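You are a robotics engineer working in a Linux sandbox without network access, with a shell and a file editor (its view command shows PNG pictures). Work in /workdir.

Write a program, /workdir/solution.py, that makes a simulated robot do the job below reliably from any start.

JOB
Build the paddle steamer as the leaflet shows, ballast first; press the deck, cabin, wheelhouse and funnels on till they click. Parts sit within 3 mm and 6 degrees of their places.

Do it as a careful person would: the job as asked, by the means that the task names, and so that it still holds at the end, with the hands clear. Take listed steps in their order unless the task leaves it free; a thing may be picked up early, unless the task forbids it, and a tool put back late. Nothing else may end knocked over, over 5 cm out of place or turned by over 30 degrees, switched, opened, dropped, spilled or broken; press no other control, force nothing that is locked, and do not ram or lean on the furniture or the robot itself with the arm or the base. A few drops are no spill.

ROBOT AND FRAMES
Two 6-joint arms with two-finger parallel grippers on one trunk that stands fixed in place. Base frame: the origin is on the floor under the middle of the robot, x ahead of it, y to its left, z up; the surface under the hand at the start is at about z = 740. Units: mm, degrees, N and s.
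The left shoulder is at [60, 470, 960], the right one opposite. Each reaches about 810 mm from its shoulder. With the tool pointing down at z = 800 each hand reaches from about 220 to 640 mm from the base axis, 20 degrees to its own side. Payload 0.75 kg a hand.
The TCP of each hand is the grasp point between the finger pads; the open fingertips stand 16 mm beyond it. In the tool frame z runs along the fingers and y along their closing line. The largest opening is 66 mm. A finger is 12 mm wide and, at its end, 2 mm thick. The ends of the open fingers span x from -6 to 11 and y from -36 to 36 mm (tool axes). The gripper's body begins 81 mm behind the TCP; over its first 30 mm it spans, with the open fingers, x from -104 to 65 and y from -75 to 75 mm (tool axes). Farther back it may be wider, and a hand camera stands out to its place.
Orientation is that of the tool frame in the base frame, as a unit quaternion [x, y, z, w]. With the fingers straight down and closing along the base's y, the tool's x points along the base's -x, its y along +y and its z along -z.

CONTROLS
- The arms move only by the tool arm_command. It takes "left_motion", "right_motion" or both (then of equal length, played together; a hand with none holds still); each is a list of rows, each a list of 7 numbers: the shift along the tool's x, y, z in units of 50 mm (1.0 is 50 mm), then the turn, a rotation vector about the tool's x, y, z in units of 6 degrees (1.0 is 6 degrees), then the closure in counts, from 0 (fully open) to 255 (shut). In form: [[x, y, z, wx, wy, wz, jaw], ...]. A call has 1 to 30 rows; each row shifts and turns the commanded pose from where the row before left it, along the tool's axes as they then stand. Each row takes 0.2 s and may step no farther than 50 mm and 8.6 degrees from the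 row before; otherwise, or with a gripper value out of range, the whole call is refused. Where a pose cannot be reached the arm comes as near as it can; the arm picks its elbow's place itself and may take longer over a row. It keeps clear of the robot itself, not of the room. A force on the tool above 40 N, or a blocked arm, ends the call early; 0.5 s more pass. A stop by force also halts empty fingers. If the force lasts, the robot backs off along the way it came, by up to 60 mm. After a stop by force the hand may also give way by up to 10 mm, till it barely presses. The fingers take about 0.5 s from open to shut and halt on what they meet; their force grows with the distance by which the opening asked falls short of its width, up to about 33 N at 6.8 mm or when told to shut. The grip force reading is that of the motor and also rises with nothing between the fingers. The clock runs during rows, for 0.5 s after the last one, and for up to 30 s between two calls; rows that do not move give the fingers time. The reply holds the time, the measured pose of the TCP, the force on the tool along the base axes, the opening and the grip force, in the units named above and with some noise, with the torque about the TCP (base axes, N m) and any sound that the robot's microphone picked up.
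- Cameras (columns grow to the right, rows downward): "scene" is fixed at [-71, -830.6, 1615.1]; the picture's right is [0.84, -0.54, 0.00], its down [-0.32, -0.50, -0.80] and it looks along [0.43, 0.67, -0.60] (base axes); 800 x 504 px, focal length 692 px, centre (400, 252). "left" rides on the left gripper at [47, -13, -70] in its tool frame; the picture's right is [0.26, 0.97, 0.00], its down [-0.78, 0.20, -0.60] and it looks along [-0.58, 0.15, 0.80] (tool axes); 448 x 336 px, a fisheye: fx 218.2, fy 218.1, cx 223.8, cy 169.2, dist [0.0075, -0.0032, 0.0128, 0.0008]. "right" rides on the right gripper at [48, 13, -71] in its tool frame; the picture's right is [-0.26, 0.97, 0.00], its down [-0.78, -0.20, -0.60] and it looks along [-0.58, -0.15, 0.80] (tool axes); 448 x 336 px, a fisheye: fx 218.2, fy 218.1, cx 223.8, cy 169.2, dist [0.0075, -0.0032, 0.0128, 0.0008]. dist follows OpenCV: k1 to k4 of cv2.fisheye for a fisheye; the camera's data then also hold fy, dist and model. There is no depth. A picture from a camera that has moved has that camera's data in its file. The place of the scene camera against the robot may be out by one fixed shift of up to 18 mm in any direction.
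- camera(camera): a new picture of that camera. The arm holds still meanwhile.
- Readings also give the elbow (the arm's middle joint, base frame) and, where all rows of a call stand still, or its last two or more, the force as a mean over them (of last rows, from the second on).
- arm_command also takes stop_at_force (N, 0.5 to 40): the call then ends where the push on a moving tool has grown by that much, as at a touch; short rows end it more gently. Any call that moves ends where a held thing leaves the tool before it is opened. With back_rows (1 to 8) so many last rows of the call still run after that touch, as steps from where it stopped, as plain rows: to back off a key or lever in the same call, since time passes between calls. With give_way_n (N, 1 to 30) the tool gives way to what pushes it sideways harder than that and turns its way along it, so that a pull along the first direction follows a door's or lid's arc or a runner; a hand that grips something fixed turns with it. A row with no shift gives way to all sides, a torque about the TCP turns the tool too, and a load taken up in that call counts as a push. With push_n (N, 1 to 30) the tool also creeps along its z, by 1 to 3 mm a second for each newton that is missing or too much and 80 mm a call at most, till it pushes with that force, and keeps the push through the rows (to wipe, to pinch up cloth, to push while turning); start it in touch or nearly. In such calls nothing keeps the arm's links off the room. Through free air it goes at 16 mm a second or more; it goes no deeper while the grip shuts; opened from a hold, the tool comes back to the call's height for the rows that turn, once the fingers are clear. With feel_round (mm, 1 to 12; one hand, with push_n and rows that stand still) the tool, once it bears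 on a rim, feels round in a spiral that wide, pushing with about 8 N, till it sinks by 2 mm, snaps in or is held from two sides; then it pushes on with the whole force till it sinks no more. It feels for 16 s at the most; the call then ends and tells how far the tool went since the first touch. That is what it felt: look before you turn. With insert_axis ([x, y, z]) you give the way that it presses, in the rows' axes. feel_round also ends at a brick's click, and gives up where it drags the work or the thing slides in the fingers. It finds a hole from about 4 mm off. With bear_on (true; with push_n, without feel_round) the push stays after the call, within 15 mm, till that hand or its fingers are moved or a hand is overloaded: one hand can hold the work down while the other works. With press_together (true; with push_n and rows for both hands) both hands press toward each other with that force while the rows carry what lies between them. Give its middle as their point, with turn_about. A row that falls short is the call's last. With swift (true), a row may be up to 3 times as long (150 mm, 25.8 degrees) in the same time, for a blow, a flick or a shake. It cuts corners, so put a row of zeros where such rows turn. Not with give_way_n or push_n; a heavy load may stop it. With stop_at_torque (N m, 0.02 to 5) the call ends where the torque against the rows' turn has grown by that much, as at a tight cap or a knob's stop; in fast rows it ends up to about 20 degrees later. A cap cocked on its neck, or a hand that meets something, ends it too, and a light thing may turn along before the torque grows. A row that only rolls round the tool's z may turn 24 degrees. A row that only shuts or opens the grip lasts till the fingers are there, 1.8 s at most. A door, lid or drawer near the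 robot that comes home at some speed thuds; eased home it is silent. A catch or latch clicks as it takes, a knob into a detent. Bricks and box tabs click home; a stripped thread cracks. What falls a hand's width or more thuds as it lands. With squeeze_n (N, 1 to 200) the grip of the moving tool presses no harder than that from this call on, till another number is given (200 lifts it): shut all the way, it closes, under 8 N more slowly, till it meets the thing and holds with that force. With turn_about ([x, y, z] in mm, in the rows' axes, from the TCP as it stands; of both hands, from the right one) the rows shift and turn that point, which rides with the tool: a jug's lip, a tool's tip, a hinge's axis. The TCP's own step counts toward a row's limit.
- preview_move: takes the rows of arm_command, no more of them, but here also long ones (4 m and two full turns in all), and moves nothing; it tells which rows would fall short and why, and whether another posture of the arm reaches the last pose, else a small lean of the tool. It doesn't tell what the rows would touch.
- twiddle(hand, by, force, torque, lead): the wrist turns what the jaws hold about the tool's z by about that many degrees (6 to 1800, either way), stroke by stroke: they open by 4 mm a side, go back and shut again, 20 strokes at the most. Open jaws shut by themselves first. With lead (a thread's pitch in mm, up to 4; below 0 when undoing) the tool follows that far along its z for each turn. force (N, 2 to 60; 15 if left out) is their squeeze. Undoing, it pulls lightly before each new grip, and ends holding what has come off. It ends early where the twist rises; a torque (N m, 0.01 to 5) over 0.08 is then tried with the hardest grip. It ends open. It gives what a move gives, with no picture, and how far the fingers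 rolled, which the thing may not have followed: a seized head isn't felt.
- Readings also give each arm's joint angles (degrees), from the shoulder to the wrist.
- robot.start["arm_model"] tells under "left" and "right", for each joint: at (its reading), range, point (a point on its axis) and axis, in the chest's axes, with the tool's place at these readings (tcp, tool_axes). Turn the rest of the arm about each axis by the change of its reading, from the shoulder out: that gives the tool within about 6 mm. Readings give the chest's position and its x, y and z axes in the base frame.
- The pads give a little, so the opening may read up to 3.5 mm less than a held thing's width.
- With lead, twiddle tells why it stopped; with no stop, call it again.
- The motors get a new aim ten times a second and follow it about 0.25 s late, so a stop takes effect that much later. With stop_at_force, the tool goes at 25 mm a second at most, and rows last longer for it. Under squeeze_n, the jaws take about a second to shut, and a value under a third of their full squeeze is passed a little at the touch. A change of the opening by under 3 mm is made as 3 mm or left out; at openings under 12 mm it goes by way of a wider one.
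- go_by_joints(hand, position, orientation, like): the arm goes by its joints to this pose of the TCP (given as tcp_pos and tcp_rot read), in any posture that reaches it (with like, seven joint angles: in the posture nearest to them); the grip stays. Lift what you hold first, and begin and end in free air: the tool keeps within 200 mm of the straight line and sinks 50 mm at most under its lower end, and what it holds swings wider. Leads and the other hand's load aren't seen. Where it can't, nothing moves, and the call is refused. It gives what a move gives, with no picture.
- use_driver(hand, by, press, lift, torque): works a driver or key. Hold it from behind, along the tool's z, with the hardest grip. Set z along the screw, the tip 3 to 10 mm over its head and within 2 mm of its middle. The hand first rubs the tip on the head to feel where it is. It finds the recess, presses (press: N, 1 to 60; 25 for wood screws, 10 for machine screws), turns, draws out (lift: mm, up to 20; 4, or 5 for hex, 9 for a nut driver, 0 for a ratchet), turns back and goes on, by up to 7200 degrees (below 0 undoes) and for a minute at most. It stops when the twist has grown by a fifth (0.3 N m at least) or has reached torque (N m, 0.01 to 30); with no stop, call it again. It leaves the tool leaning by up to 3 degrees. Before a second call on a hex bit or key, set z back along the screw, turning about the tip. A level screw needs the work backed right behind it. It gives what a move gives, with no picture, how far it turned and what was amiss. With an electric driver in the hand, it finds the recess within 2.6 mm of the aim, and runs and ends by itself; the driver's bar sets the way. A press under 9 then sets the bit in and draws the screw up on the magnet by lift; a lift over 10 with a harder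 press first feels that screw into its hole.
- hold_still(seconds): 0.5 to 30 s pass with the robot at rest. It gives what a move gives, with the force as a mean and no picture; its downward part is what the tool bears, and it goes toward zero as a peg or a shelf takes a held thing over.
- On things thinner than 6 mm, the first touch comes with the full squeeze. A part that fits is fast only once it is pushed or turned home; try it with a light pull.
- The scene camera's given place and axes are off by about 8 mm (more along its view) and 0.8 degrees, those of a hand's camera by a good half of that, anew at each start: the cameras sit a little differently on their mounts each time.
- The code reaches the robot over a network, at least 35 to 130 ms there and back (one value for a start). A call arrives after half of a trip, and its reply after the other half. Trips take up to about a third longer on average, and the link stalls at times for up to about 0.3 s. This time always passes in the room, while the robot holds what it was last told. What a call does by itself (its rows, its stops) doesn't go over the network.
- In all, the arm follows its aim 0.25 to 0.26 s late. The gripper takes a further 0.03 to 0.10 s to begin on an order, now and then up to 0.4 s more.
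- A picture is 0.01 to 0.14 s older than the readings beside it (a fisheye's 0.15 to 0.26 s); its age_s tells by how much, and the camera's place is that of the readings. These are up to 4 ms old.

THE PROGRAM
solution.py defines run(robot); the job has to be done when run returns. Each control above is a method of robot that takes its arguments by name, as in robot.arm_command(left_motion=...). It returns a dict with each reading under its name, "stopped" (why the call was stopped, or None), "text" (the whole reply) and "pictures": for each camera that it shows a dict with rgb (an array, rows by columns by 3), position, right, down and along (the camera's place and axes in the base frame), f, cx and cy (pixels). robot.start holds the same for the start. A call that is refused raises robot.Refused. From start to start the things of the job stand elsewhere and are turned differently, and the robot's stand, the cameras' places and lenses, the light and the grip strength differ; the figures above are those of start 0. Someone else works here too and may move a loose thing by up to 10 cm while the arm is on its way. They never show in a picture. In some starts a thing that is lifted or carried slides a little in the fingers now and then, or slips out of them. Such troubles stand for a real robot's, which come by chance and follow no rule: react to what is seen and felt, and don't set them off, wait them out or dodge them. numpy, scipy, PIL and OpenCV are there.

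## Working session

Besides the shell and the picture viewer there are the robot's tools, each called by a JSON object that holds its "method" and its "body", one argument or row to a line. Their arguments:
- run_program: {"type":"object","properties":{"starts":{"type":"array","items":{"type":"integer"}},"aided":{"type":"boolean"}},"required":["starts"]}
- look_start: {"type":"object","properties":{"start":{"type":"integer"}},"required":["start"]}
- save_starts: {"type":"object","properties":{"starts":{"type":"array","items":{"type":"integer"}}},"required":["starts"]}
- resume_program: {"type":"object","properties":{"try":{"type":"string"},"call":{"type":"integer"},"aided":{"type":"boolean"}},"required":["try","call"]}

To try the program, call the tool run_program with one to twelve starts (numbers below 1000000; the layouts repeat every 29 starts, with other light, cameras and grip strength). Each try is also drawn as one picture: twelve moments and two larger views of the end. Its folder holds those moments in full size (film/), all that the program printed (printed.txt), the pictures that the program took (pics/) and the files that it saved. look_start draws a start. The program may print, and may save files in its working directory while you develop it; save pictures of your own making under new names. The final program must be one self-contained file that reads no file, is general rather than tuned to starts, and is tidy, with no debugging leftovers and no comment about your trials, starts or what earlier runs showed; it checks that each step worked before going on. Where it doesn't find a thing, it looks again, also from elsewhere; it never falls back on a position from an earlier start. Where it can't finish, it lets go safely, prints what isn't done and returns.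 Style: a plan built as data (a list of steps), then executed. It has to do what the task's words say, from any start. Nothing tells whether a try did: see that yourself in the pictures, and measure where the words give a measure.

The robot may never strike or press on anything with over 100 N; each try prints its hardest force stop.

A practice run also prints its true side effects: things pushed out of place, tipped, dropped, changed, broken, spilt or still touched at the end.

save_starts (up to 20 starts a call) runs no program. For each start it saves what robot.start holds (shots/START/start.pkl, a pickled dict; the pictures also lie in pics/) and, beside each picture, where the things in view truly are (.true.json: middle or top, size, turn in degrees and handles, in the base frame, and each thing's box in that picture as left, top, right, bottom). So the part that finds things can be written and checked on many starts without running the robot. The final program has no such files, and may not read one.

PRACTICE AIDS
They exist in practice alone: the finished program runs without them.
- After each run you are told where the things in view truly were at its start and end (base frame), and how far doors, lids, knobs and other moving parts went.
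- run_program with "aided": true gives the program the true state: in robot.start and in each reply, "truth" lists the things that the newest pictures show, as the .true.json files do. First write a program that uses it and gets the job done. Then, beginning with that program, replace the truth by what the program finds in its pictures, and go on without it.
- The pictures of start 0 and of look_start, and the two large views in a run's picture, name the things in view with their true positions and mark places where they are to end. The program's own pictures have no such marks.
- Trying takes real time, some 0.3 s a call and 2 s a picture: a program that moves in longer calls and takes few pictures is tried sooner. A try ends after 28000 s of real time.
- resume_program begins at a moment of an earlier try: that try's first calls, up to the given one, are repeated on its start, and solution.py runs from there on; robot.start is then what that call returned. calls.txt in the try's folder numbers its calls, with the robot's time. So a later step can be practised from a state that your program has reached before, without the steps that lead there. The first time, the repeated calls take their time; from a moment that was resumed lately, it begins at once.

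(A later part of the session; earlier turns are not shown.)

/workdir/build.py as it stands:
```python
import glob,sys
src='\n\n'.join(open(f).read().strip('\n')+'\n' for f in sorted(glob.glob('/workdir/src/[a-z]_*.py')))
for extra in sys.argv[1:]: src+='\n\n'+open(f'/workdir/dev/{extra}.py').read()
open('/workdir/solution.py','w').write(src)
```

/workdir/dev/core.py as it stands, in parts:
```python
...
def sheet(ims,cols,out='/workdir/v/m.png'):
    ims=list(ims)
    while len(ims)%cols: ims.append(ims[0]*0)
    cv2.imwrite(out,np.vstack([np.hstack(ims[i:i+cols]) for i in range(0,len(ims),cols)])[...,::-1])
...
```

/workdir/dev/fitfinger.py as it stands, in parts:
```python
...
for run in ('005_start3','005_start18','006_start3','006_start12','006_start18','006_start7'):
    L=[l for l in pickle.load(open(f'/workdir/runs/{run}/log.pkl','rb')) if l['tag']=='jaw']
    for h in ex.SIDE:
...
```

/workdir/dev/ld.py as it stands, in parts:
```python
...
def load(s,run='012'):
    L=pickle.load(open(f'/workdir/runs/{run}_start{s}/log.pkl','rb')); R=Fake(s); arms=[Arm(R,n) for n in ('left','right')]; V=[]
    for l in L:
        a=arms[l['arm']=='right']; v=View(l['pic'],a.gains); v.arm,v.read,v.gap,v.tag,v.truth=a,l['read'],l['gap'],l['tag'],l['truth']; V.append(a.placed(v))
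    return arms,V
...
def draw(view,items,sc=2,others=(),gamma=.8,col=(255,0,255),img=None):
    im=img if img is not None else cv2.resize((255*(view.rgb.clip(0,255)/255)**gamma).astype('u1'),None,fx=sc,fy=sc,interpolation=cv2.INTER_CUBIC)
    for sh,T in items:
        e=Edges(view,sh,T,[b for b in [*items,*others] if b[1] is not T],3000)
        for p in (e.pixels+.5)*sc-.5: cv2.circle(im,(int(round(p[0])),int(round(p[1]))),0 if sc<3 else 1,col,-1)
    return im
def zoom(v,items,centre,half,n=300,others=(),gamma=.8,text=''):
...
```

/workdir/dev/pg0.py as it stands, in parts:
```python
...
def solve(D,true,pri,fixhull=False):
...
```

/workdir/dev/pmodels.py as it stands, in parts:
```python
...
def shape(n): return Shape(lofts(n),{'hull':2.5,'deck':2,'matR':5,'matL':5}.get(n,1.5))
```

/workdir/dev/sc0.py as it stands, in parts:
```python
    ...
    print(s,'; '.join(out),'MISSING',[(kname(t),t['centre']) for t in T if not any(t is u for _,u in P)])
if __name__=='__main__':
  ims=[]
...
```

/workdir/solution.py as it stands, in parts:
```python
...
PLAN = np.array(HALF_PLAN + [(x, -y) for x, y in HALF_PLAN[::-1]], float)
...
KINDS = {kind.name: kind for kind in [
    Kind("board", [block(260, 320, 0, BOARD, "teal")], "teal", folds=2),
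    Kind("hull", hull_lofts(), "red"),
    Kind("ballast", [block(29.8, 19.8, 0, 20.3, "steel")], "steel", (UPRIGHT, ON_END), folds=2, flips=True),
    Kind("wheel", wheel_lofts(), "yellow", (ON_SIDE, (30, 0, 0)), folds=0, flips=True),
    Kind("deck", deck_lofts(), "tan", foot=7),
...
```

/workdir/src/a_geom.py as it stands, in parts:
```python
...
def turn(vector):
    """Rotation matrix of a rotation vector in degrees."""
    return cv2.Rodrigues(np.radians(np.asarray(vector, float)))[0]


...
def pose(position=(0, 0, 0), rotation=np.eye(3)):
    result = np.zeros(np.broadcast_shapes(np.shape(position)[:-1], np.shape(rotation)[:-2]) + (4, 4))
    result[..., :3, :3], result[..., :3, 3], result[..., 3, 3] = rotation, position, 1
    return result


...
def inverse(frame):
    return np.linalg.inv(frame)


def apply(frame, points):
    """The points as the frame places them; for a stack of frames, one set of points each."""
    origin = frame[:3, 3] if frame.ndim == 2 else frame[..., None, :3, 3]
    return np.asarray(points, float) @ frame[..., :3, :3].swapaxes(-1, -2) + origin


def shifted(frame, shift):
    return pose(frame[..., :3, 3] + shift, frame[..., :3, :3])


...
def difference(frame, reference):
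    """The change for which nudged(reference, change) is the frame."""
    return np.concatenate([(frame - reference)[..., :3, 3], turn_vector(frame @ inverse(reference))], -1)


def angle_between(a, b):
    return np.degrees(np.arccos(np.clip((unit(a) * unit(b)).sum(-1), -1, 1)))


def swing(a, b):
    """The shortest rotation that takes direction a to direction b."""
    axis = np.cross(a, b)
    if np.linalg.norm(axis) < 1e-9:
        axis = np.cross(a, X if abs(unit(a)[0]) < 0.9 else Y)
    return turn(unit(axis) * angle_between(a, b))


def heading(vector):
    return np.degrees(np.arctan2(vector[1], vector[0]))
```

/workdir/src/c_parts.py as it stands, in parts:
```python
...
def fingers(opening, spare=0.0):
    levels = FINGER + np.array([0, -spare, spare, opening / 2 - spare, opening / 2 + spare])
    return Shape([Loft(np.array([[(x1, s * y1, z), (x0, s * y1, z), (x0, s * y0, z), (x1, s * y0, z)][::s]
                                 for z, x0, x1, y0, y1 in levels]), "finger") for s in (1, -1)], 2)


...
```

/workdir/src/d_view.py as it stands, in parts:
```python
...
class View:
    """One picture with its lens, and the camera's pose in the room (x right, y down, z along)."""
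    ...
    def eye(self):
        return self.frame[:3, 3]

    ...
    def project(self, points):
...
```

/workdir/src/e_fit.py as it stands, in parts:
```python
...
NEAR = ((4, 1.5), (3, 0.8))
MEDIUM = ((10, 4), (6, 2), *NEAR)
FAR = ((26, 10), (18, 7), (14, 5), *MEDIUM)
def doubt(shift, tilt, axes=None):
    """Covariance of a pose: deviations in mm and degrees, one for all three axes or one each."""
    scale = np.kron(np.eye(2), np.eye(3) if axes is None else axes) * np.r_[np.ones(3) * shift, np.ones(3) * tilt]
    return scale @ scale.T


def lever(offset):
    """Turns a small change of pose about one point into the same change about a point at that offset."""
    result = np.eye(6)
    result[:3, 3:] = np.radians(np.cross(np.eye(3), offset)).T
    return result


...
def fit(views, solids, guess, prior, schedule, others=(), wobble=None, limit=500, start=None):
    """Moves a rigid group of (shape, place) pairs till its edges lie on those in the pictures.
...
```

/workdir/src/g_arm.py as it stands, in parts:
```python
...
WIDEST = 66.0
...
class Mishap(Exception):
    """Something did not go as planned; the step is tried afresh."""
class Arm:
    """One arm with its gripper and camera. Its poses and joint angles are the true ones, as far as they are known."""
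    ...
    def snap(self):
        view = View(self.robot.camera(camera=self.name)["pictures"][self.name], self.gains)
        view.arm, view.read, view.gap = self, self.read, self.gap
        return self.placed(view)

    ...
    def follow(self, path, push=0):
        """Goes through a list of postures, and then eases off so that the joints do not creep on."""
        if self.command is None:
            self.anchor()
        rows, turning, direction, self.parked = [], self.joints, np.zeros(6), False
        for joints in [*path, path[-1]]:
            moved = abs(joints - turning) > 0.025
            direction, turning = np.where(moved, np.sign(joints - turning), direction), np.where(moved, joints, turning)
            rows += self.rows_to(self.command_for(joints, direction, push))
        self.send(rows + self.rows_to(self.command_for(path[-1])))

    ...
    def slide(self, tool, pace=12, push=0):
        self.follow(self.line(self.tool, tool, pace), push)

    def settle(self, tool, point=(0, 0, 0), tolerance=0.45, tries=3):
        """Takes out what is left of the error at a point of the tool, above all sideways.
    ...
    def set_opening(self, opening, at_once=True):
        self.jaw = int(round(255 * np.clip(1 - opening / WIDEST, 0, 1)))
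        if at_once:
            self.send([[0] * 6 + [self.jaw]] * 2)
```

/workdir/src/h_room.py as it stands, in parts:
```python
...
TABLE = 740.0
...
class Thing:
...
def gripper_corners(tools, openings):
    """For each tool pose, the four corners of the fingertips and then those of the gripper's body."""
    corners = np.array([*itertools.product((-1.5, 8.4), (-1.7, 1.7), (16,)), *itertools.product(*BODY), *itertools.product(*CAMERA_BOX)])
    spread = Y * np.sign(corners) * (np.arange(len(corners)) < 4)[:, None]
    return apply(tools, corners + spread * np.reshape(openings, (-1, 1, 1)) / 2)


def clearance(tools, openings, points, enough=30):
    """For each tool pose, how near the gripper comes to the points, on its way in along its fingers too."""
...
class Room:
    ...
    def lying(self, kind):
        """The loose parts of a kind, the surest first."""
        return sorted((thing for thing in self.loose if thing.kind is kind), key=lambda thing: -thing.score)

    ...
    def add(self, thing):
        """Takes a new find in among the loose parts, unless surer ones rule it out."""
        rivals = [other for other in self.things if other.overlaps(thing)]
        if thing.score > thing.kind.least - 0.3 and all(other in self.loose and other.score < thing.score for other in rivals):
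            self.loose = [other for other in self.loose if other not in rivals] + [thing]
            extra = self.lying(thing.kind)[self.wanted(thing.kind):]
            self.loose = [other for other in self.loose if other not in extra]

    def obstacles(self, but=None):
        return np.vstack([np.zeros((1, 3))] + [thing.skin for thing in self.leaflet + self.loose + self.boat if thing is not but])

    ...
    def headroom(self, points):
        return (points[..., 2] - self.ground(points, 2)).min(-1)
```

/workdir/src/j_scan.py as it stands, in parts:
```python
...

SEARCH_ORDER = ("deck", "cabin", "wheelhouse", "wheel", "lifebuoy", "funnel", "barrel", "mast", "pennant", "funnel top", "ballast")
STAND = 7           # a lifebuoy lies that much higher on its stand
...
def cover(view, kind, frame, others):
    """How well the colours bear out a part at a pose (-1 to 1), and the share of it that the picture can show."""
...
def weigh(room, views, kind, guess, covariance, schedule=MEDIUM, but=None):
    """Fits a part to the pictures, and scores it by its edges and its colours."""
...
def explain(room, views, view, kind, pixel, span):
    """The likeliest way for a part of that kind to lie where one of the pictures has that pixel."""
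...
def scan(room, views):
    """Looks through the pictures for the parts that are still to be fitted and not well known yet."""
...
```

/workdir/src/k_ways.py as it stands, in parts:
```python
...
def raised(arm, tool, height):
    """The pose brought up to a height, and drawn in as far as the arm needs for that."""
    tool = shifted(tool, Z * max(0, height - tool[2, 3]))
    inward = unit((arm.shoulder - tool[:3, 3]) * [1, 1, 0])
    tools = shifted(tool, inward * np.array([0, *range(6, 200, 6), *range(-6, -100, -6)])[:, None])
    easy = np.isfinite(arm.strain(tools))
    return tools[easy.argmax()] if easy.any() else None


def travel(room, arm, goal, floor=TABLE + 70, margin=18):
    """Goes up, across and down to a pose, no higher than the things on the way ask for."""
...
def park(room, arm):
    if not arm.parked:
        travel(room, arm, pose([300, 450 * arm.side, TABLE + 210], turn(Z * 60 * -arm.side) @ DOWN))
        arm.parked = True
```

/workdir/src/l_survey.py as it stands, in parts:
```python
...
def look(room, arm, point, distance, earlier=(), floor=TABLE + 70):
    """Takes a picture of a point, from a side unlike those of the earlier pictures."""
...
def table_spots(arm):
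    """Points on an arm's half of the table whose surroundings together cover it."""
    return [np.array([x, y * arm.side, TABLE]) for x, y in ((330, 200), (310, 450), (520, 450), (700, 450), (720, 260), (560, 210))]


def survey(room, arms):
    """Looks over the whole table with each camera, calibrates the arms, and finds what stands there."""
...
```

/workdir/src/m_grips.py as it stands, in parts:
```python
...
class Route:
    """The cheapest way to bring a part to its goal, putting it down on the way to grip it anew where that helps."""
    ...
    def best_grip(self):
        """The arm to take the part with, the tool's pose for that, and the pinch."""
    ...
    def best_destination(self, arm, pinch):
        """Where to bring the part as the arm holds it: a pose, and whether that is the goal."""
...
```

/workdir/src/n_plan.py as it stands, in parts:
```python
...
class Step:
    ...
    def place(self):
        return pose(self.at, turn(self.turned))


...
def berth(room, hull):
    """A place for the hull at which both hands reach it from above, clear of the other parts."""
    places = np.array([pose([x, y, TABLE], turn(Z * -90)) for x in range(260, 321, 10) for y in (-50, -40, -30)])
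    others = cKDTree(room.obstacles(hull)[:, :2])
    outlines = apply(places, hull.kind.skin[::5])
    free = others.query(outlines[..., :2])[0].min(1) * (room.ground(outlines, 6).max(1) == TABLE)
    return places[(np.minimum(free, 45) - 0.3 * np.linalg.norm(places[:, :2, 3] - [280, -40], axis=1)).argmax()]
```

```bash
cd /workdir; python - <<'EOF'
p='src/k_ways.py'; s=open(p).read()
s=s.replace('''    """The pose brought up to a height, and drawn in as far as the arm needs for that."""
    tool = shifted(tool, Z * max(0, height - tool[2, 3]))
''','''    """The pose brought up to a height (along the fingers, if they are empty), and drawn in as far as the arm needs."""
    way = Z if arm.load or tool[2, 2] > -0.5 else tool[:3, 2] / tool[2, 2]
    tool = shifted(tool, way * max(0, height - tool[2, 3]))
''')
open(p,'w').write(s)
p='src/j_scan.py'; s=open(p).read()
s=s.replace('''SEARCH_ORDER = ("deck", "cabin", "wheelhouse", "wheel", "lifebuoy", "funnel", "barrel", "mast", "pennant", "funnel top", "ballast")''','''SEARCH_ORDER = ("hull", "deck", "cabin", "wheelhouse", "wheel", "lifebuoy", "funnel", "barrel", "mast", "pennant",
                "funnel top", "ballast")''')
s+='''

def review(room, views, target=None):
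    """Brings the loose parts up to date with new pictures; the target is worked out afresh."""
    for thing in [thing for thing in room.loose if thing is not target] + [target] * (target in room.loose):
        kind, others = thing.kind, [other.solid for other in room.things if other is not thing]
        near = [view for view in views if np.linalg.norm(thing.middle - view.eye) < 200 + kind.shape.radius
                and cover(view, kind, thing.frame, others)[1] > 0.7]
        if thing is target or (near and thing in room.loose):
            room.loose.remove(thing)
            near = near or views
            found = [weigh(room, near, kind, thing.frame, doubt([4, 4, 1], [1.5, 1.5, 5]))]
            if thing is target or found[0].score < kind.least:
                found[0].score -= 0.05
                found += explain(room, near, near[-1], kind, near[-1].project(thing.middle), 0.5 * kind.shape.radius + 5)
            room.add(max(found, key=lambda thing: thing.score))
    scan(room, views)
'''
open(p,'w').write(s)
p='src/g_arm.py'; s=open(p).read()
s=s.replace('''        for joints in [*path, path[-1]]:
            moved''','''        for joints, push in zip([*path, path[-1]], np.linspace(0, push, len(path)).tolist() + [push]):
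            moved''')
s=s.replace('''        """Goes through a list of postures, and then eases off so that the joints do not creep on."""''','''        """Goes through a list of postures, pushing down ever harder, and then eases off so that the joints do not creep on."""''')
open(p,'w').write(s)
EOF
cat > src/o_build.py <<'EOF'
# ---------------------------------------------------------------- handling the parts

FIRM = doubt([0.6, 0.3, 0.6], [0.7, 1.2, 0.7])      # of a part's pose in the fingers
SLIPPED = doubt([4, 0.5, 4], [2.5, 9, 2.5])
STRUCTURE = ("hull", "wheel", "deck", "cabin")      # the parts that show best where the boat is


class Builder:
    def __init__(self, robot):
        self.room, self.arms = Room(), [Arm(robot, name) for name in ("left", "right")]
        self.fitted = {}        # the part of each step that is done

    def only(self, arm):
        """Gets the other arm out of the way."""
        park(self.room, self.arms[arm is self.arms[0]])
        return arm

    def watch(self, point, distance, count):
        arm = self.only(min(self.arms, key=lambda arm: np.linalg.norm(point - arm.shoulder) + 60 * arm.parked))
        views = []
        for _ in range(count):
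            views.append(look(self.room, arm, point, distance, views))
        return views

    def find(self, kind):
        """A loose part of that kind, just seen from close by."""
        room, spots = self.room, [spot for arm in self.arms for spot in table_spots(arm)] * 2
        for _ in range(len(spots) + 8):
            if room.lying(kind):
                thing = room.lying(kind)[0]
                point = thing.middle
                views = self.watch(point, 120 + 0.5 * kind.shape.radius, 2)
                review(room, views, thing)
                trace("find", kind.name, views, [(t.kind.name, t.frame, t.score) for t in room.loose], score=[round(t.score, 2) for t in room.lying(kind)])  # DEV
                for thing in room.lying(kind):
                    if np.linalg.norm(thing.middle - point) < 45:
                        if thing.score > kind.least:
                            return thing
                        room.loose.remove(thing)
                spots = [point, *sorted(spots, key=lambda spot: np.linalg.norm(spot - point))]
            elif spots:
                views = self.watch(spots.pop(0), 235, 1)
                review(room, views)
                trace("seek", kind.name, views, [(t.kind.name, t.frame, t.score) for t in room.loose])  # DEV
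        raise Mishap(f"no {kind.name} was found")

    def pick(self, route):
        room, thing = self.room, route.thing
        arm, thing.frame, grip, pinch = route.best_grip()
        kind, tool = thing.kind, thing.frame @ grip
        openings = np.minimum(pinch.width + np.array([22, 16, 10]), WIDEST)
        tools = np.array([tool] * len(openings))
        spare = np.minimum(clearance(tools, openings, room.obstacles(thing), 4), 2 * room.headroom(gripper_corners(tools, openings)))
        self.only(arm).set_opening(openings[spare.argmax()], at_once=False)
        travel(room, arm, tool @ pose(-Z * self.way_out(thing, tool)))

        view = arm.snap()
        seen = weigh(room, [view], kind, thing.frame, thing.covariance + doubt([2, 2, 0.6], 0.7), but=thing)
        trace("last", kind.name, [view], [(kind.name, seen.frame, seen.score)], score=seen.score, moved=difference(seen.frame, thing.frame), cost=route.cost, tilt=angle_between(tool[:3, 2], -Z))  # DEV
        if seen.score < kind.least - 0.35:
            raise Mishap(f"the {kind.name} is not where it was")
        thing.frame, tool = seen.frame, seen.frame @ grip
        arm.slide(tool)
        arm.settle(tool, PAD, 0.8, 1)
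        before = arm.tool  # DEV
        arm.set_opening(0)
        trace("grip", kind.name, gap=arm.gap, width=pinch.width, miss=difference(inverse(tool) @ before, pose()), shut=difference(inverse(before) @ arm.tool, pose()))  # DEV
        if not -5 < arm.gap - pinch.width < 3:
            self.back_off(arm, thing, openings[spare.argmax()])
            raise Mishap(f"the fingers missed the {kind.name}")
        held = inverse(arm.tool) @ thing.frame
        centre = pose(apply(held, pinch.centre))
        axis = held[:3, :3] @ pinch.axis
        arm.grip = shifted(centre @ pose(rotation=swing(axis, Y * np.sign(axis[1]))) @ inverse(centre) @ held, -Y * centre[1, 3])
        arm.load, arm.pinch = thing, pinch
        room.loose.remove(thing)
        room.held.append(thing)
        arm.slide(raised(arm, arm.tool, arm.tool[2, 3] + 30))
        return arm

    @staticmethod
    def way_out(thing, tool):
        """How far the tool has to draw back for its fingertips to be clear of a part between them."""
        points = apply(inverse(tool), thing.skin)
        return max(25, PAD[2] + 12 - points[np.linalg.norm(points[:, :2], axis=1) < 25, 2].min(initial=0))

    def back_off(self, arm, thing, opening):
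        arm.set_opening(opening)
        arm.slide(arm.tool @ pose(-Z * self.way_out(thing, arm.tool)))

    def release(self, arm, among):
        thing, arm.load = arm.load, None
        self.room.held.remove(thing)
        among.append(thing)
        self.back_off(arm, thing, arm.pinch.width + 8)
        return thing

    def regard(self, arm, view):
        """Finds how the part sits in the fingers now, and takes note if it has slid."""
        thing, tool = arm.load, arm.tool
        guess, others = tool @ arm.grip, [other.solid for other in self.room.things if other is not thing]
        change = lever(guess[:3, 3] - apply(tool, PAD)) @ np.kron(np.eye(2), tool[:3, :3])
        firm, loose = (fit([view], [(thing.kind.shape, pose())], guess, change @ prior @ change.T, schedule, others)
                       for prior, schedule in ((FIRM, NEAR), (SLIPPED, FAR[1:])))
        slid = loose.quality > firm.quality + 0.04
        trace("held", thing.kind.name, q=np.array([firm.quality, loose.quality]), firm=np.linalg.solve(change, difference(firm.frame, guess)), loose=np.linalg.solve(change, difference(loose.frame, guess)))  # DEV
        if slid:
            arm.grip = inverse(tool) @ loose.frame
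        thing.frame = (loose if slid else firm).frame
        return inverse(tool) @ thing.frame

    def sight_boat(self, view, parent):
        """Finds where the boat stands, and returns the pose of one of its parts."""
        room, hull = self.room, self.room.boat[0]
        guess = pose([*hull.frame[:2, 3], TABLE], turn(Z * heading(hull.frame[:3, 0])))
        places = {thing: inverse(hull.frame) @ thing.frame for thing in room.boat}
        main = [thing for thing in room.boat if thing.kind.name in STRUCTURE]
        found = fit([view], [(thing.kind.shape, places[thing]) for thing in main], guess, doubt([4, 4, 1.5], [0.7, 0.7, 2]),
                    FAR[2:], [thing.solid for thing in room.things if thing not in main])
        trace("boat", parent.kind.name, q=found.quality, length=found.length, moved=difference(found.frame, hull.frame), z=found.frame[2, 3] - TABLE)  # DEV
        for thing in room.boat:
            thing.frame = found.frame @ places[thing]
        if parent.kind.name in STRUCTURE:
            return parent.frame
        own = fit([view], [(parent.kind.shape, pose())], parent.frame, doubt([0.6, 0.6, 0.2], [1.5, 1.5, 0.1]), MEDIUM,
                  [thing.solid for thing in room.things if thing is not parent])
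        trace("parent", parent.kind.name, q=own.quality, moved=difference(own.frame, parent.frame))  # DEV
        return own.frame

    def put_down(self, arm, frame):
        travel(self.room, arm, shifted(frame, 25 * Z) @ inverse(arm.grip))
        view = arm.snap()
        tool = frame @ inverse(self.regard(arm, view))
        trace("put", arm.load.kind.name, [view], [(arm.load.kind.name, arm.load.frame, 0)], tilt=angle_between(tool[:3, 2], -Z), at=frame[:3, 3])  # DEV
        arm.slide(shifted(tool, 5 * Z))
        arm.slide(shifted(tool, -1.5 * Z), 3)
        trace("down", "", miss=difference(arm.tool, tool))  # DEV
        return self.release(arm, self.room.loose)

    def insert(self, arm, step, twin):
        room, parent, thing = self.room, self.fitted[step.on], arm.load
        seat = parent.frame @ step.place @ twin @ inverse(arm.grip)
        foot = apply(arm.grip @ inverse(twin), (0, 0, 0))

        def aim():
            """The tool's pose at which the part is seated, by a new picture."""
            view = arm.snap()
            result = self.sight_boat(view, parent) @ step.place @ twin @ inverse(self.regard(arm, view))
            trace("aim", step.name, [view], [(t.kind.name, t.frame, 0) for t in room.held + room.boat], off=np.r_[apply(arm.tool, foot) - apply(result, foot), difference(arm.tool, result)[3:]])  # DEV
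            return result

        def off():
            return apply(arm.tool, foot) - apply(seat, foot)

        travel(room, arm, shifted(seat, Z * (step.entry + 22)))
        seat = aim()
        for _ in range(4):
            over = shifted(seat, Z * (step.entry + 4))
            arm.slide(over, 8)
            arm.settle(over, foot)
            seat = aim()
            if np.linalg.norm(off()[:2]) > 0.5:
                arm.settle(shifted(seat, Z * (step.entry + 4)), foot)
            trace("over", "", off=off())  # DEV
            arm.slide(shifted(seat, Z * (step.entry - 5)), 3)
            trace("in", "", off=off(), want=step.entry - 5)  # DEV
            if off()[2] < step.entry - 2.5:
                break
        else:
            raise Mishap(f"the {step.name} does not go on")
        arm.sounds = ""
        arm.slide(shifted(seat, -2 * Z), 4)
        trace("seat", "", off=off())  # DEV
        for force in (12, 22, 32) if step.click else ():
            if "click" not in arm.sounds:
                arm.follow([arm.joints] * 4, force)
                trace("press", "", force=force, off=off(), click="click" in arm.sounds)  # DEV
        self.release(arm, room.boat)
        thing.frame = parent.frame @ step.place @ twin
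        view = arm.snap()
        self.sight_boat(view, parent)
        seen = weigh(room, [view], thing.kind, thing.frame, doubt([1.5, 1.5, 1], 3), but=thing)
        trace("check", step.name, [view], [(thing.kind.name, seen.frame, 0)], score=seen.score, off=difference(seen.frame, thing.frame))  # DEV
        thing.frame = thing.frame @ inverse(twin)
        return thing

    def attempt(self, step):
        """Brings the step's part to its place, or to where it can be gripped better. True once it is in place."""
        room, kind = self.room, KINDS[step.kind]
        arm = next((arm for arm in self.arms if arm.load), None)
        thing = arm.load if arm else self.find(kind)
        goal = self.fitted[step.on].frame @ step.place if step.on else berth(room, thing)
        route = Route(room, self.arms, thing, goal, bool(step.on))
        arm = arm or self.pick(route)
        frame, final = route.best_destination(arm, arm.pinch)
        if final and step.on:
            self.fitted[step.name] = self.insert(arm, step, inverse(goal) @ frame)
        else:
            self.put_down(arm, frame)
            if final:
                self.fitted[step.name] = hull = self.find(kind)
                room.loose.remove(hull)
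                room.boat.append(hull)
        return final

    def carry_out(self, step):
        for _ in range(9):
            checkpoint(self, step)  # DEV
            try:
                if self.attempt(step):
                    return True
            except Mishap as mishap:
                print(f"{step.name}: {mishap}")
                trace("MISHAP", str(mishap))  # DEV
        return False


def run(robot):
    builder = Builder(robot)
    survey(builder.room, builder.arms)
    for step in PLAN:
        if not builder.carry_out(step):
            break
    for arm in builder.arms:
        park(builder.room, arm)
EOF
sed -i 's/        self.load, self.grip = None, None   # the thing in the fingers, and its pose in the tool.s axes/        self.load = self.grip = self.pinch = None   # the thing in the fingers, its pose in the tool'"'"'s axes, and how it is held/' src/g_arm.py; grep -n "self.load =" src/g_arm.py; ls runs | tail -3; ls runs/012_start1; head -20 runs/012_start1/calls.txt
```

```text
26:        self.load = self.grip = self.pinch = None   # the thing in the fingers, its pose in the tool's axes, and how it is held
012_start2
012_start23
012_start8
calls.txt
film
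film.png
log.pkl
pics
printed.txt
solution.py
1 0.8 s go_by_joints
2 4.8 s arm_command
3 5.5 s go_by_joints
4 8.1 s arm_command
5 8.2 s camera
6 14.7 s arm_command
7 14.8 s camera
8 19.0 s arm_command
9 19.0 s camera
10 22.0 s arm_command
11 22.1 s camera
12 27.0 s arm_command
13 27.1 s camera
14 33.7 s arm_command
15 37.0 s arm_command
16 37.1 s camera
17 43.3 s arm_command
18 43.3 s camera
19 48.9 s arm_command
20 49.0 s camera
```

```bash
cd /workdir; df -h . | tail -1; du -sh runs; ls runs/012_start1/pics | head -8; cat > dev/hook.py <<'EOF'
import pickle as _pk, os as _os, time as _time
np.set_printoptions(suppress=True, precision=2, linewidth=200)
class _P(_pk.Pickler):
    def persistent_id(s, o): return ('kind', o.name) if isinstance(o, Kind) else ('robot',) if isinstance(o, _Proxy) else None
    def reducer_override(s, o):
        if isinstance(o, type) and o.__name__ in ('Builder','Room','Arm','Thing','Pinch'): return (str, (o.__name__,))
        return NotImplemented
def _dump(o):
    if isinstance(o, Kind): return ('K', o.name)
    if isinstance(o, _Proxy): return ('R',)
    if isinstance(o, (Builder, Room, Arm, Thing, Pinch)):
        if id(o) in _seen: return ('ref', id(o))
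        _seen.add(id(o)); return ('O', type(o).__name__, id(o), {k: _dump(v) for k, v in vars(o).items() if k not in ('views', 'sounds')})
    if isinstance(o, list): return ('L', [_dump(x) for x in o])
    if isinstance(o, dict): return ('D', {k: _dump(v) for k, v in o.items()})
    return ('V', o)
def _load(d, robot, memo):
    if d[0] == 'K': return KINDS[d[1]]
    if d[0] == 'R': return robot
    if d[0] == 'ref': return memo[d[1]]
    if d[0] == 'O':
        o = memo[d[2]] = object.__new__(globals()[d[1]]); o.sounds = ''
        for k, v in d[3].items(): setattr(o, k, _load(v, robot, memo))
        return o
    if d[0] == 'L': return [_load(x, robot, memo) for x in d[1]]
    if d[0] == 'D': return {k: _load(v, robot, memo) for k, v in d[1].items()}
    return d[1]
class _Proxy:
    def __init__(s, robot): s.robot, s.start, s.Refused, s.n, s.t, s.last = robot, robot.start, robot.Refused, 0, robot.start['time'], robot.start
    def __getattr__(s, name):
        def call(**k):
            s.n += 1; r = getattr(s.robot, name)(**k); s.t = r.get('time', s.t); s.last = r
            with open('log.pk', 'ab') as f: _pk.dump(('call', s.n, name, k, {a: b for a, b in r.items() if a != 'pictures'}), f)
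            heard = [l for l in r['text'].split('\n') if any(w in l.lower() for w in ('heard', 'sound', 'click', 'thud', 'microphone'))]
            if heard or r.get('stopped'): trace('  !', f"{r.get('stopped') or ''} {heard}"[:200])
            return r
        return call
def trace(tag, name, views=(), things=(), **k):
    f = lambda v: f'{v:.2f}' if isinstance(v, float) else ' '.join(f'{x:.1f}' if len(v) > 2 else f'{x:.2f}' for x in v) if isinstance(v, (np.ndarray, list)) else str(v)
    with open('trace.txt', 'a') as o: o.write(f'{_R.n} {_R.t:.0f}s {tag} {name} ' + ' '.join(f'{a}[{f(v)}]' for a, v in k.items()) + '\n')
    with open('log.pk', 'ab') as o:
        _pk.dump(('trace', _R.n, tag, name, [dict(pic=dict(rgb=v.raw, f=v.focal[0], fy=v.focal[1], cx=v.centre[0], cy=v.centre[1], dist=v.fisheye), gains=v.arm.gains, frame=v.frame, tool=v.fingers[0][1], gap=v.gap, arm=v.arm.name) for v in views], list(things), k), o)
def checkpoint(builder, step):
    global _seen; _seen = set()
    _pk.dump((_dump(builder), step.name), open(f'cp{_R.n}.pk', 'wb')); trace('==', step.name, cpu=_time.process_time() - _T0)
    if _os.path.exists('/workdir/stop.txt') and (step.name in open('/workdir/stop.txt').read().split('\n') or 'now' in open('/workdir/stop.txt').read()): raise _Stop
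class _Stop(Exception): pass
_run, _survey, _Builder, _carry = run, survey, Builder, Builder.carry_out
def run(robot):
    global _R, survey, Builder, _T0
    _R = _Proxy(robot); _T0 = _time.process_time()
    if robot.start['time'] > 5:
        path = open('/workdir/resume.txt').read().strip(); state, name = _pk.load(open(path, 'rb')); _R.n = int(path.split('cp')[-1][:-3])
        b = _load(state, _R, {}); survey = lambda *a: None; _Builder.__init__ = lambda s, r: vars(s).update(vars(b))
        _Builder.carry_out = lambda s, step: step.name in s.fitted or _carry(s, step)
    try: _run(_R)
    except _Stop: pass
    print(f'calls {_R.n} time {_R.t:.0f} cpu {_time.process_time() - _T0:.0f}')
EOF
python - <<'EOF'
p='/workdir/dev/hook.py'; s=open(p).read()
a=s.index('class _P('); b=s.index('def _dump'); open(p,'w').write(s[:a]+s[b:])
EOF
echo "port barrel" > stop.txt; python build.py hook; python -c "import solution"
```

```text
/dev/vda        252G  2.3G   79G   3% /
736M	runs
000_left.json
000_left.png
000_right.json
000_right.png
000_scene.json
000_scene.png
006_left.json
006_left.png
```

{"method": "run_program", "body": {
  "starts": [8,14],
  "aided": true
}}

```text
start 8: the program ran to its end; ended at 2047 s after 925 calls; force stops 0; side effects: none; picture: runs/013_start8/film.png
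truly, at the start (base frame, mm): toy steamer hull middle [517.0, 13.0, 760.0], turned 29.0 degrees; ballast block middle [494.0, 348.0, 758.0], turned -7.0 degrees; ballast block middle [491.0, 298.0, 756.0], turned 39.0 degrees; paddle wheel middle [543.0, 501.0, 774.0], turned -103.0 degrees; funnel top middle [563.0, -231.0, 755.0], turned -42.0 degrees; toy lifebuoy middle [500.0, -195.0, 760.0], turned -90.0 degrees; toy barrel middle [341.0, -193.0, 754.0], turned 0.0 degrees; funnel top middle [618.0, -227.0, 755.0], turned -88.0 degrees; toy lifebuoy middle [500.0, -275.0, 760.0], turned -90.0 degrees; toy barrel middle [264.0, -261.0, 754.0], turned 73.0 degrees; toy mast middle [610.0, -360.0, 796.0], turned -90.0 degrees; toy pennant middle [511.0, -423.0, 751.0], turned 176.0 degrees; steamer deck middle [726.0, 385.0, 761.0], turned -103.0 degrees; steamer cabin middle [636.0, 463.0, 770.0], turned -103.0 degrees; wheelhouse middle [610.0, 319.0, 763.0], turned 112.0 degrees; steamer funnel middle [498.0, -121.0, 750.0], turned 107.0 degrees
truly, at the end (base frame, mm): toy steamer hull middle [277.0, -10.0, 760.0], turned -90.0 degrees; ballast block middle [276.0, 29.0, 754.0], turned -89.0 degrees; ballast block middle [277.0, -43.0, 754.0], turned 90.0 degrees; paddle wheel middle [275.0, 107.0, 770.0], turned -90.0 degrees; funnel top middle [563.0, -231.0, 755.0], turned -42.0 degrees; toy lifebuoy middle [500.0, -195.0, 760.0], turned -90.0 degrees; toy barrel middle [341.0, -193.0, 754.0], turned 0.0 degrees; funnel top middle [618.0, -227.0, 755.0], turned -88.0 degrees; toy lifebuoy middle [500.0, -275.0, 760.0], turned -90.0 degrees; toy mast middle [610.0, -360.0, 796.0], turned -90.0 degrees; toy pennant middle [511.0, -423.0, 751.0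], turned 176.0 degrees; steamer deck middle [352.0, 564.0, 753.0], turned -180.0 degrees; steamer cabin middle [636.0, 463.0, 770.0], turned -103.0 degrees; wheelhouse middle [610.0, 319.0, 763.0], turned 112.0 degrees; steamer funnel middle [498.0, -121.0, 750.0], turned 107.0 degrees; steamer funnel middle [660.0, -275.0, 771.0], turned -90.0 degrees
deck: no deck was found
deck: no deck was found
deck: no deck was found
deck: no deck was found
deck: no deck was found
deck: no deck was found
deck: no deck was found
deck: no deck was found
calls 925 time 2046 cpu 493

start 14: the program ran to its end; ended at 2136 s after 928 calls; force stops 0; side effects: none; picture: runs/013_start14/film.png
truly, at the start (base frame, mm): toy steamer hull middle [534.0, 1.0, 760.0], turned 2.0 degrees; ballast block middle [634.0, 287.0, 758.0], turned -18.0 degrees; ballast block middle [572.0, 288.0, 758.0], turned 74.0 degrees; paddle wheel middle [525.0, 448.0, 774.0], turned -93.0 degrees; funnel top middle [580.0, -195.0, 755.0], turned -90.0 degrees; toy lifebuoy middle [500.0, -195.0, 760.0], turned -90.0 degrees; toy barrel middle [442.0, -229.0, 762.0], turned -54.0 degrees; funnel top middle [580.0, -275.0, 755.0], turned -90.0 degrees; toy lifebuoy middle [500.0, -275.0, 760.0], turned -90.0 degrees; toy barrel middle [360.0, -320.0, 750.0], turned -92.0 degrees; toy mast middle [610.0, -360.0, 796.0], turned -90.0 degrees; toy pennant middle [444.0, -296.0, 759.0], turned 40.0 degrees; steamer deck middle [727.0, 365.0, 761.0], turned -93.0 degrees; steamer cabin middle [624.0, 427.0, 770.0], turned -93.0 degrees; wheelhouse middle [510.0, 236.0, 760.0], turned -1.0 degrees; steamer funnel middle [625.0, -206.0, 758.0], turned 85.0 degrees
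truly, at the end (base frame, mm): toy steamer hull middle [280.0, -16.0, 760.0], turned -91.0 degrees; ballast block middle [281.0, 22.0, 754.0], turned 89.0 degrees; ballast block middle [279.0, -50.0, 754.0], turned -91.0 degrees; paddle wheel middle [283.0, 101.0, 770.0], turned -91.0 degrees; funnel top middle [580.0, -195.0, 755.0], turned -90.0 degrees; toy lifebuoy middle [500.0, -195.0, 760.0], turned -90.0 degrees; toy barrel middle [442.0, -229.0, 762.0], turned -54.0 degrees; funnel top middle [580.0, -275.0, 755.0], turned -90.0 degrees; toy lifebuoy middle [500.0, -275.0, 760.0], turned -90.0 degrees; toy barrel middle [360.0, -320.0, 750.0], turned -92.0 degrees; toy mast middle [610.0, -360.0, 796.0], turned -90.0 degrees; toy pennant middle [444.0, -296.0, 759.0], turned 40.0 degrees; steamer deck middle [521.0, 18.0, 753.0], turned -46.0 degrees; steamer cabin middle [624.0, 427.0, 770.0], turned -93.0 degrees; wheelhouse middle [510.0, 236.0, 760.0], turned -1.0 degrees; steamer funnel middle [625.0, -206.0, 758.0], turned 85.0 degrees
deck: no deck was found
deck: no deck was found
deck: no deck was found
deck: no deck was found
deck: no deck was found
deck: no deck was found
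deck: no deck was found
deck: no deck was found
calls 928 time 2136 cpu 469
```

```bash
cd /workdir; head -75 runs/013_start8/trace.txt | cut -c1-190; grep -A16 "== deck" runs/013_start14/trace.txt | head -24 | cut -c1-190
```

```text
51 136s == hull cpu[15.88]
55 160s find hull score[1.64]
58 172s last hull score[1.51] moved[-3.3 -0.2 -0.4 0.0 0.0 0.2] cost[1.47] tilt[14.72]
61 177s grip hull gap[3.50] width[3.50] miss[-0.1 -0.1 -0.2 0.2 0.5 0.0] shut[-0.1 0.2 -0.0 -0.0 -0.0 0.0]
65 187s held hull q[0.24 0.74] firm[-0.2 -0.6 -0.7 0.1 -0.1 -0.3] loose[-0.2 0.2 0.5 -5.0 0.1 -1.0]
65 187s put hull tilt[16.20] at[280.0 -40.0 740.0]
67 190s down  miss[-0.8 1.0 0.0 0.0 -0.0 0.2]
73 202s find hull score[1.81]
73 202s == fore ballast cpu[18.72]
78 217s find ballast score[1.23 1.17]
81 228s last ballast score[1.30] moved[0.9 3.0 -0.0 0.5 -0.5 -0.0] cost[1.64] tilt[20.88]
84 233s grip ballast gap[19.20] width[19.80] miss[-0.2 0.2 -1.4 0.2 -0.3 0.1] shut[0.1 -0.0 -0.0 -0.0 0.0 0.0]
87 240s boat hull q[0.77] length[370.58] moved[0.2 1.1 -0.0 -0.5 -0.1 0.1] z[-0.13]
87 240s held ballast q[0.26 0.26] firm[0.1 0.0 -0.0 0.1 -0.6 -0.0] loose[0.2 -0.0 -0.1 0.3 -1.3 -0.0]
87 240s aim fore ballast off[-4.6 -2.6 28.2 1.2 0.0 -0.6]
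89 242s boat hull q[0.77] length[349.43] moved[0.3 0.1 0.1 0.2 -0.2 0.1] z[-0.01]
89 242s held ballast q[0.30 0.30] firm[0.1 0.0 -0.0 0.1 -0.5 -0.1] loose[0.2 0.0 -0.2 0.4 -1.1 -0.1]
89 242s aim fore ballast off[0.1 0.2 9.2 -0.1 0.1 -0.0]
89 242s over  off[0.1 0.2 9.2]
90 244s in  off[-0.2 0.5 1.8] want[1.50]
91 245s seat  off[0.7 -0.4 -0.0]
94 248s boat hull q[0.70] length[484.44] moved[-0.3 -0.1 -0.0 -0.2 -0.1 0.1] z[-0.03]
94 248s check fore ballast score[1.46] off[0.8 -0.4 -0.2 0.7 0.1 -0.2]
94 248s == aft ballast cpu[20.37]
98 259s find ballast score[1.27]
100 263s last ballast score[1.20] moved[1.6 -0.7 -0.2 0.1 -0.0 0.1] cost[1.11] tilt[0.20]
103 268s grip ballast gap[19.20] width[19.80] miss[0.6 -0.2 1.3 -0.0 0.3 0.1] shut[-0.8 0.6 -0.1 -0.1 -0.2 -0.0]
106 275s boat hull q[0.63] length[490.94] moved[0.9 -3.0 0.3 -0.1 0.8 0.0] z[0.22]
106 275s held ballast q[0.27 0.26] firm[0.5 -0.1 0.8 0.0 -0.5 -0.2] loose[3.6 -0.5 -2.5 -2.8 3.8 -2.1]
106 275s aim aft ballast off[-3.1 2.1 27.2 -0.2 -0.8 0.1]
111 281s boat hull q[0.67] length[419.78] moved[0.2 0.0 0.5 -0.1 0.2 0.0] z[0.68]
111 281s held ballast q[0.33 0.36] firm[0.6 -0.1 0.8 0.0 -0.7 -0.3] loose[0.4 0.0 1.3 0.4 -1.5 -0.5]
111 281s aim aft ballast off[0.3 -1.4 9.8 -0.1 -0.4 -0.0]
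114 286s over  off[-0.3 -1.1 10.2]
115 288s in  off[-0.6 0.0 1.9] want[1.50]
116 289s seat  off[-0.1 -0.7 1.8]
119 292s boat hull q[0.69] length[499.94] moved[-0.3 -0.1 -0.5 0.1 -0.4 -0.1] z[0.20]
119 292s check aft ballast score[1.46] off[0.4 -1.2 0.4 -0.1 0.2 0.4]
119 292s == paddle wheel cpu[22.17]
123 303s find wheel score[1.55]
125 308s last wheel score[1.51] moved[-0.7 1.2 0.6 0.1 -0.2 0.1] cost[1.65] tilt[0.17]
128 313s grip wheel gap[48.60] width[50.60] miss[-0.4 -0.0 1.6 0.3 -0.4 -0.0] shut[0.3 0.4 -0.0 0.1 0.1 0.0]
131 321s boat hull q[0.75] length[388.57] moved[0.8 1.5 -0.4 0.3 -0.3 0.1] z[-0.19]
131 321s held wheel q[0.66 0.66] firm[0.5 0.2 -0.6 0.0 0.6 0.3] loose[0.7 0.2 -0.7 0.1 0.1 0.4]
131 321s aim paddle wheel off[-2.2 -4.0 37.9 -1.0 0.3 -0.7]
135 326s boat hull q[0.72] length[428.30] moved[0.1 0.2 0.0 0.0 0.0 0.0] z[-0.15]
135 326s held wheel q[0.68 0.67] firm[0.5 0.2 -0.6 0.0 0.6 0.3] loose[0.5 0.2 -0.6 0.2 0.8 0.4]
135 326s aim paddle wheel off[-0.1 -0.0 20.5 -0.2 -0.0 -0.1]
135 326s over  off[-0.1 -0.0 20.5]
136 328s in  off[-0.3 0.1 11.4] want[12]
137 330s seat  off[0.6 -1.0 0.8]
140 334s boat hull q[0.60] length[983.09] moved[0.8 0.6 0.2 0.1 -2.0 -0.4] z[0.02]
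140 334s check paddle wheel score[1.51] off[-0.8 0.2 -0.5 -1.7 1.8 0.0]
140 334s == deck cpu[23.90]
144 343s find deck score[1.59]
146 348s last deck score[1.13] moved[-0.4 -0.4 1.1 -0.4 -0.0 0.1] cost[4.87] tilt[30.61]
148 352s grip deck gap[16.00] width[16.20] miss[-0.1 -0.2 1.1 -0.1 0.1 0.3] shut[0.1 -0.0 0.0 0.0 0.0 0.0]
152 362s held deck q[0.36 0.62] firm[0.7 0.1 1.4 0.6 0.1 -0.7] loose[1.7 -0.3 1.0 0.6 -0.1 -0.3]
152 362s put deck tilt[29.80] at[360.0 560.0 750.0]
154 365s down  miss[1.0 1.6 1.4 -0.0 -0.4 0.4]
156 368s == deck cpu[26.19]
160 377s find deck score[1.15]
162 382s seek deck 
166 390s find deck score[1.13]
168 395s seek deck 
172 403s find deck score[1.14]
174 408s seek deck 
178 415s find deck score[1.15]
180 422s seek deck 
184 430s find deck score[1.14]
186 434s seek deck 
190 442s find deck score[1.14]
192 447s seek deck 
196 455s find deck score[1.14]
198 459s seek deck 
139 312s == deck cpu[24.15]
143 323s find deck score[1.60]
146 335s last deck score[1.50] moved[0.8 1.8 1.2 -0.3 -0.2 0.3] cost[6.92] tilt[22.74]
149 339s grip deck gap[8.10] width[8.60] miss[-1.1 -0.3 -0.7 -0.0 0.2 -0.1] shut[-0.3 0.7 -0.2 -0.3 -0.1 0.1]
154 361s held deck q[0.48 0.48] firm[-0.3 0.2 -0.4 0.3 -0.0 0.1] loose[-0.3 0.2 -0.6 0.4 -0.1 0.1]
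154 361s put deck tilt[22.65] at[520.0 20.0 750.0]
156 364s down  miss[-1.3 1.6 -0.8 0.2 0.2 0.4]
158 367s == deck cpu[27.98]
163 378s find deck score[1.14]
165 382s seek deck 
169 391s find deck score[1.15]
171 395s seek deck 
175 404s find deck score[1.14]
177 408s seek deck 
181 418s find deck score[1.15]
183 422s seek deck 
187 431s find deck score[1.14]
189 435s seek deck 
193 444s find deck score[1.15]
195 448s seek deck 
199 457s find deck score[1.15]
201 461s seek deck 
205 471s find deck score[1.15]
207 475s seek deck 
```

```bash
cd /workdir; cat > dev/tv.py <<'EOF'
"""tv.py RUN call[,call..] [zoom half] : draws the traced views"""
from ld import *
def entries(run):
    with open(f'/workdir/runs/{run}/log.pk','rb') as f:
        while True:
            try: yield pickle.load(f)
            except EOFError: return
def mk(d):
    v=View(d['pic'],d['gains']); v.place(d['frame'],fingers(d['gap'],.4),d['tool']); v.gap=d['gap']; return v
def traced(run,calls=None,tags=None):
    for e in entries(run):
        if e[0]=='trace' and e[4] and (calls is None or e[1] in calls) and (tags is None or e[2] in tags):
            yield e[1],e[2],e[3],[mk(d) for d in e[4]],[Thing(KINDS[k],f,score=s) for k,f,s in e[5]],e[6]
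if __name__=='__main__':
    ims=[]; args=sys.argv[1:]; plain='p' in args; half=[float(a[1:]) for a in args if a[0]=='z']; args=[a for a in args if a[0] not in 'pz']
    for run,calls in zip(args[::2],args[1::2]):
        for n,tag,name,V,T,k in traced(run,list(map(int,calls.split(',')))):
            for v in V:
                if half:
                    c=[t for t in T if t.kind.name in name] or T; t=min(c,key=lambda t:np.linalg.norm(t.middle-v.eye))
                    im=zoom(v,[] if plain else [t.solid]+[u.solid for u in T if u is not t],t.middle,half[0],400)
                else: im=draw(v,[] if plain else [t.solid for t in T],sc=1.5)
                cv2.putText(im,f'{run[4:]} {n} {tag} {name}',(3,14),0,.5,(255,255,0)); ims.append(im)
    sheet(ims,min(len(ims),4 if half else 3 if len(ims)!=4 else 2))
EOF
cd dev; python tv.py 013_start8 146,152,160 013_start14 163
```

```text
(no output)
```

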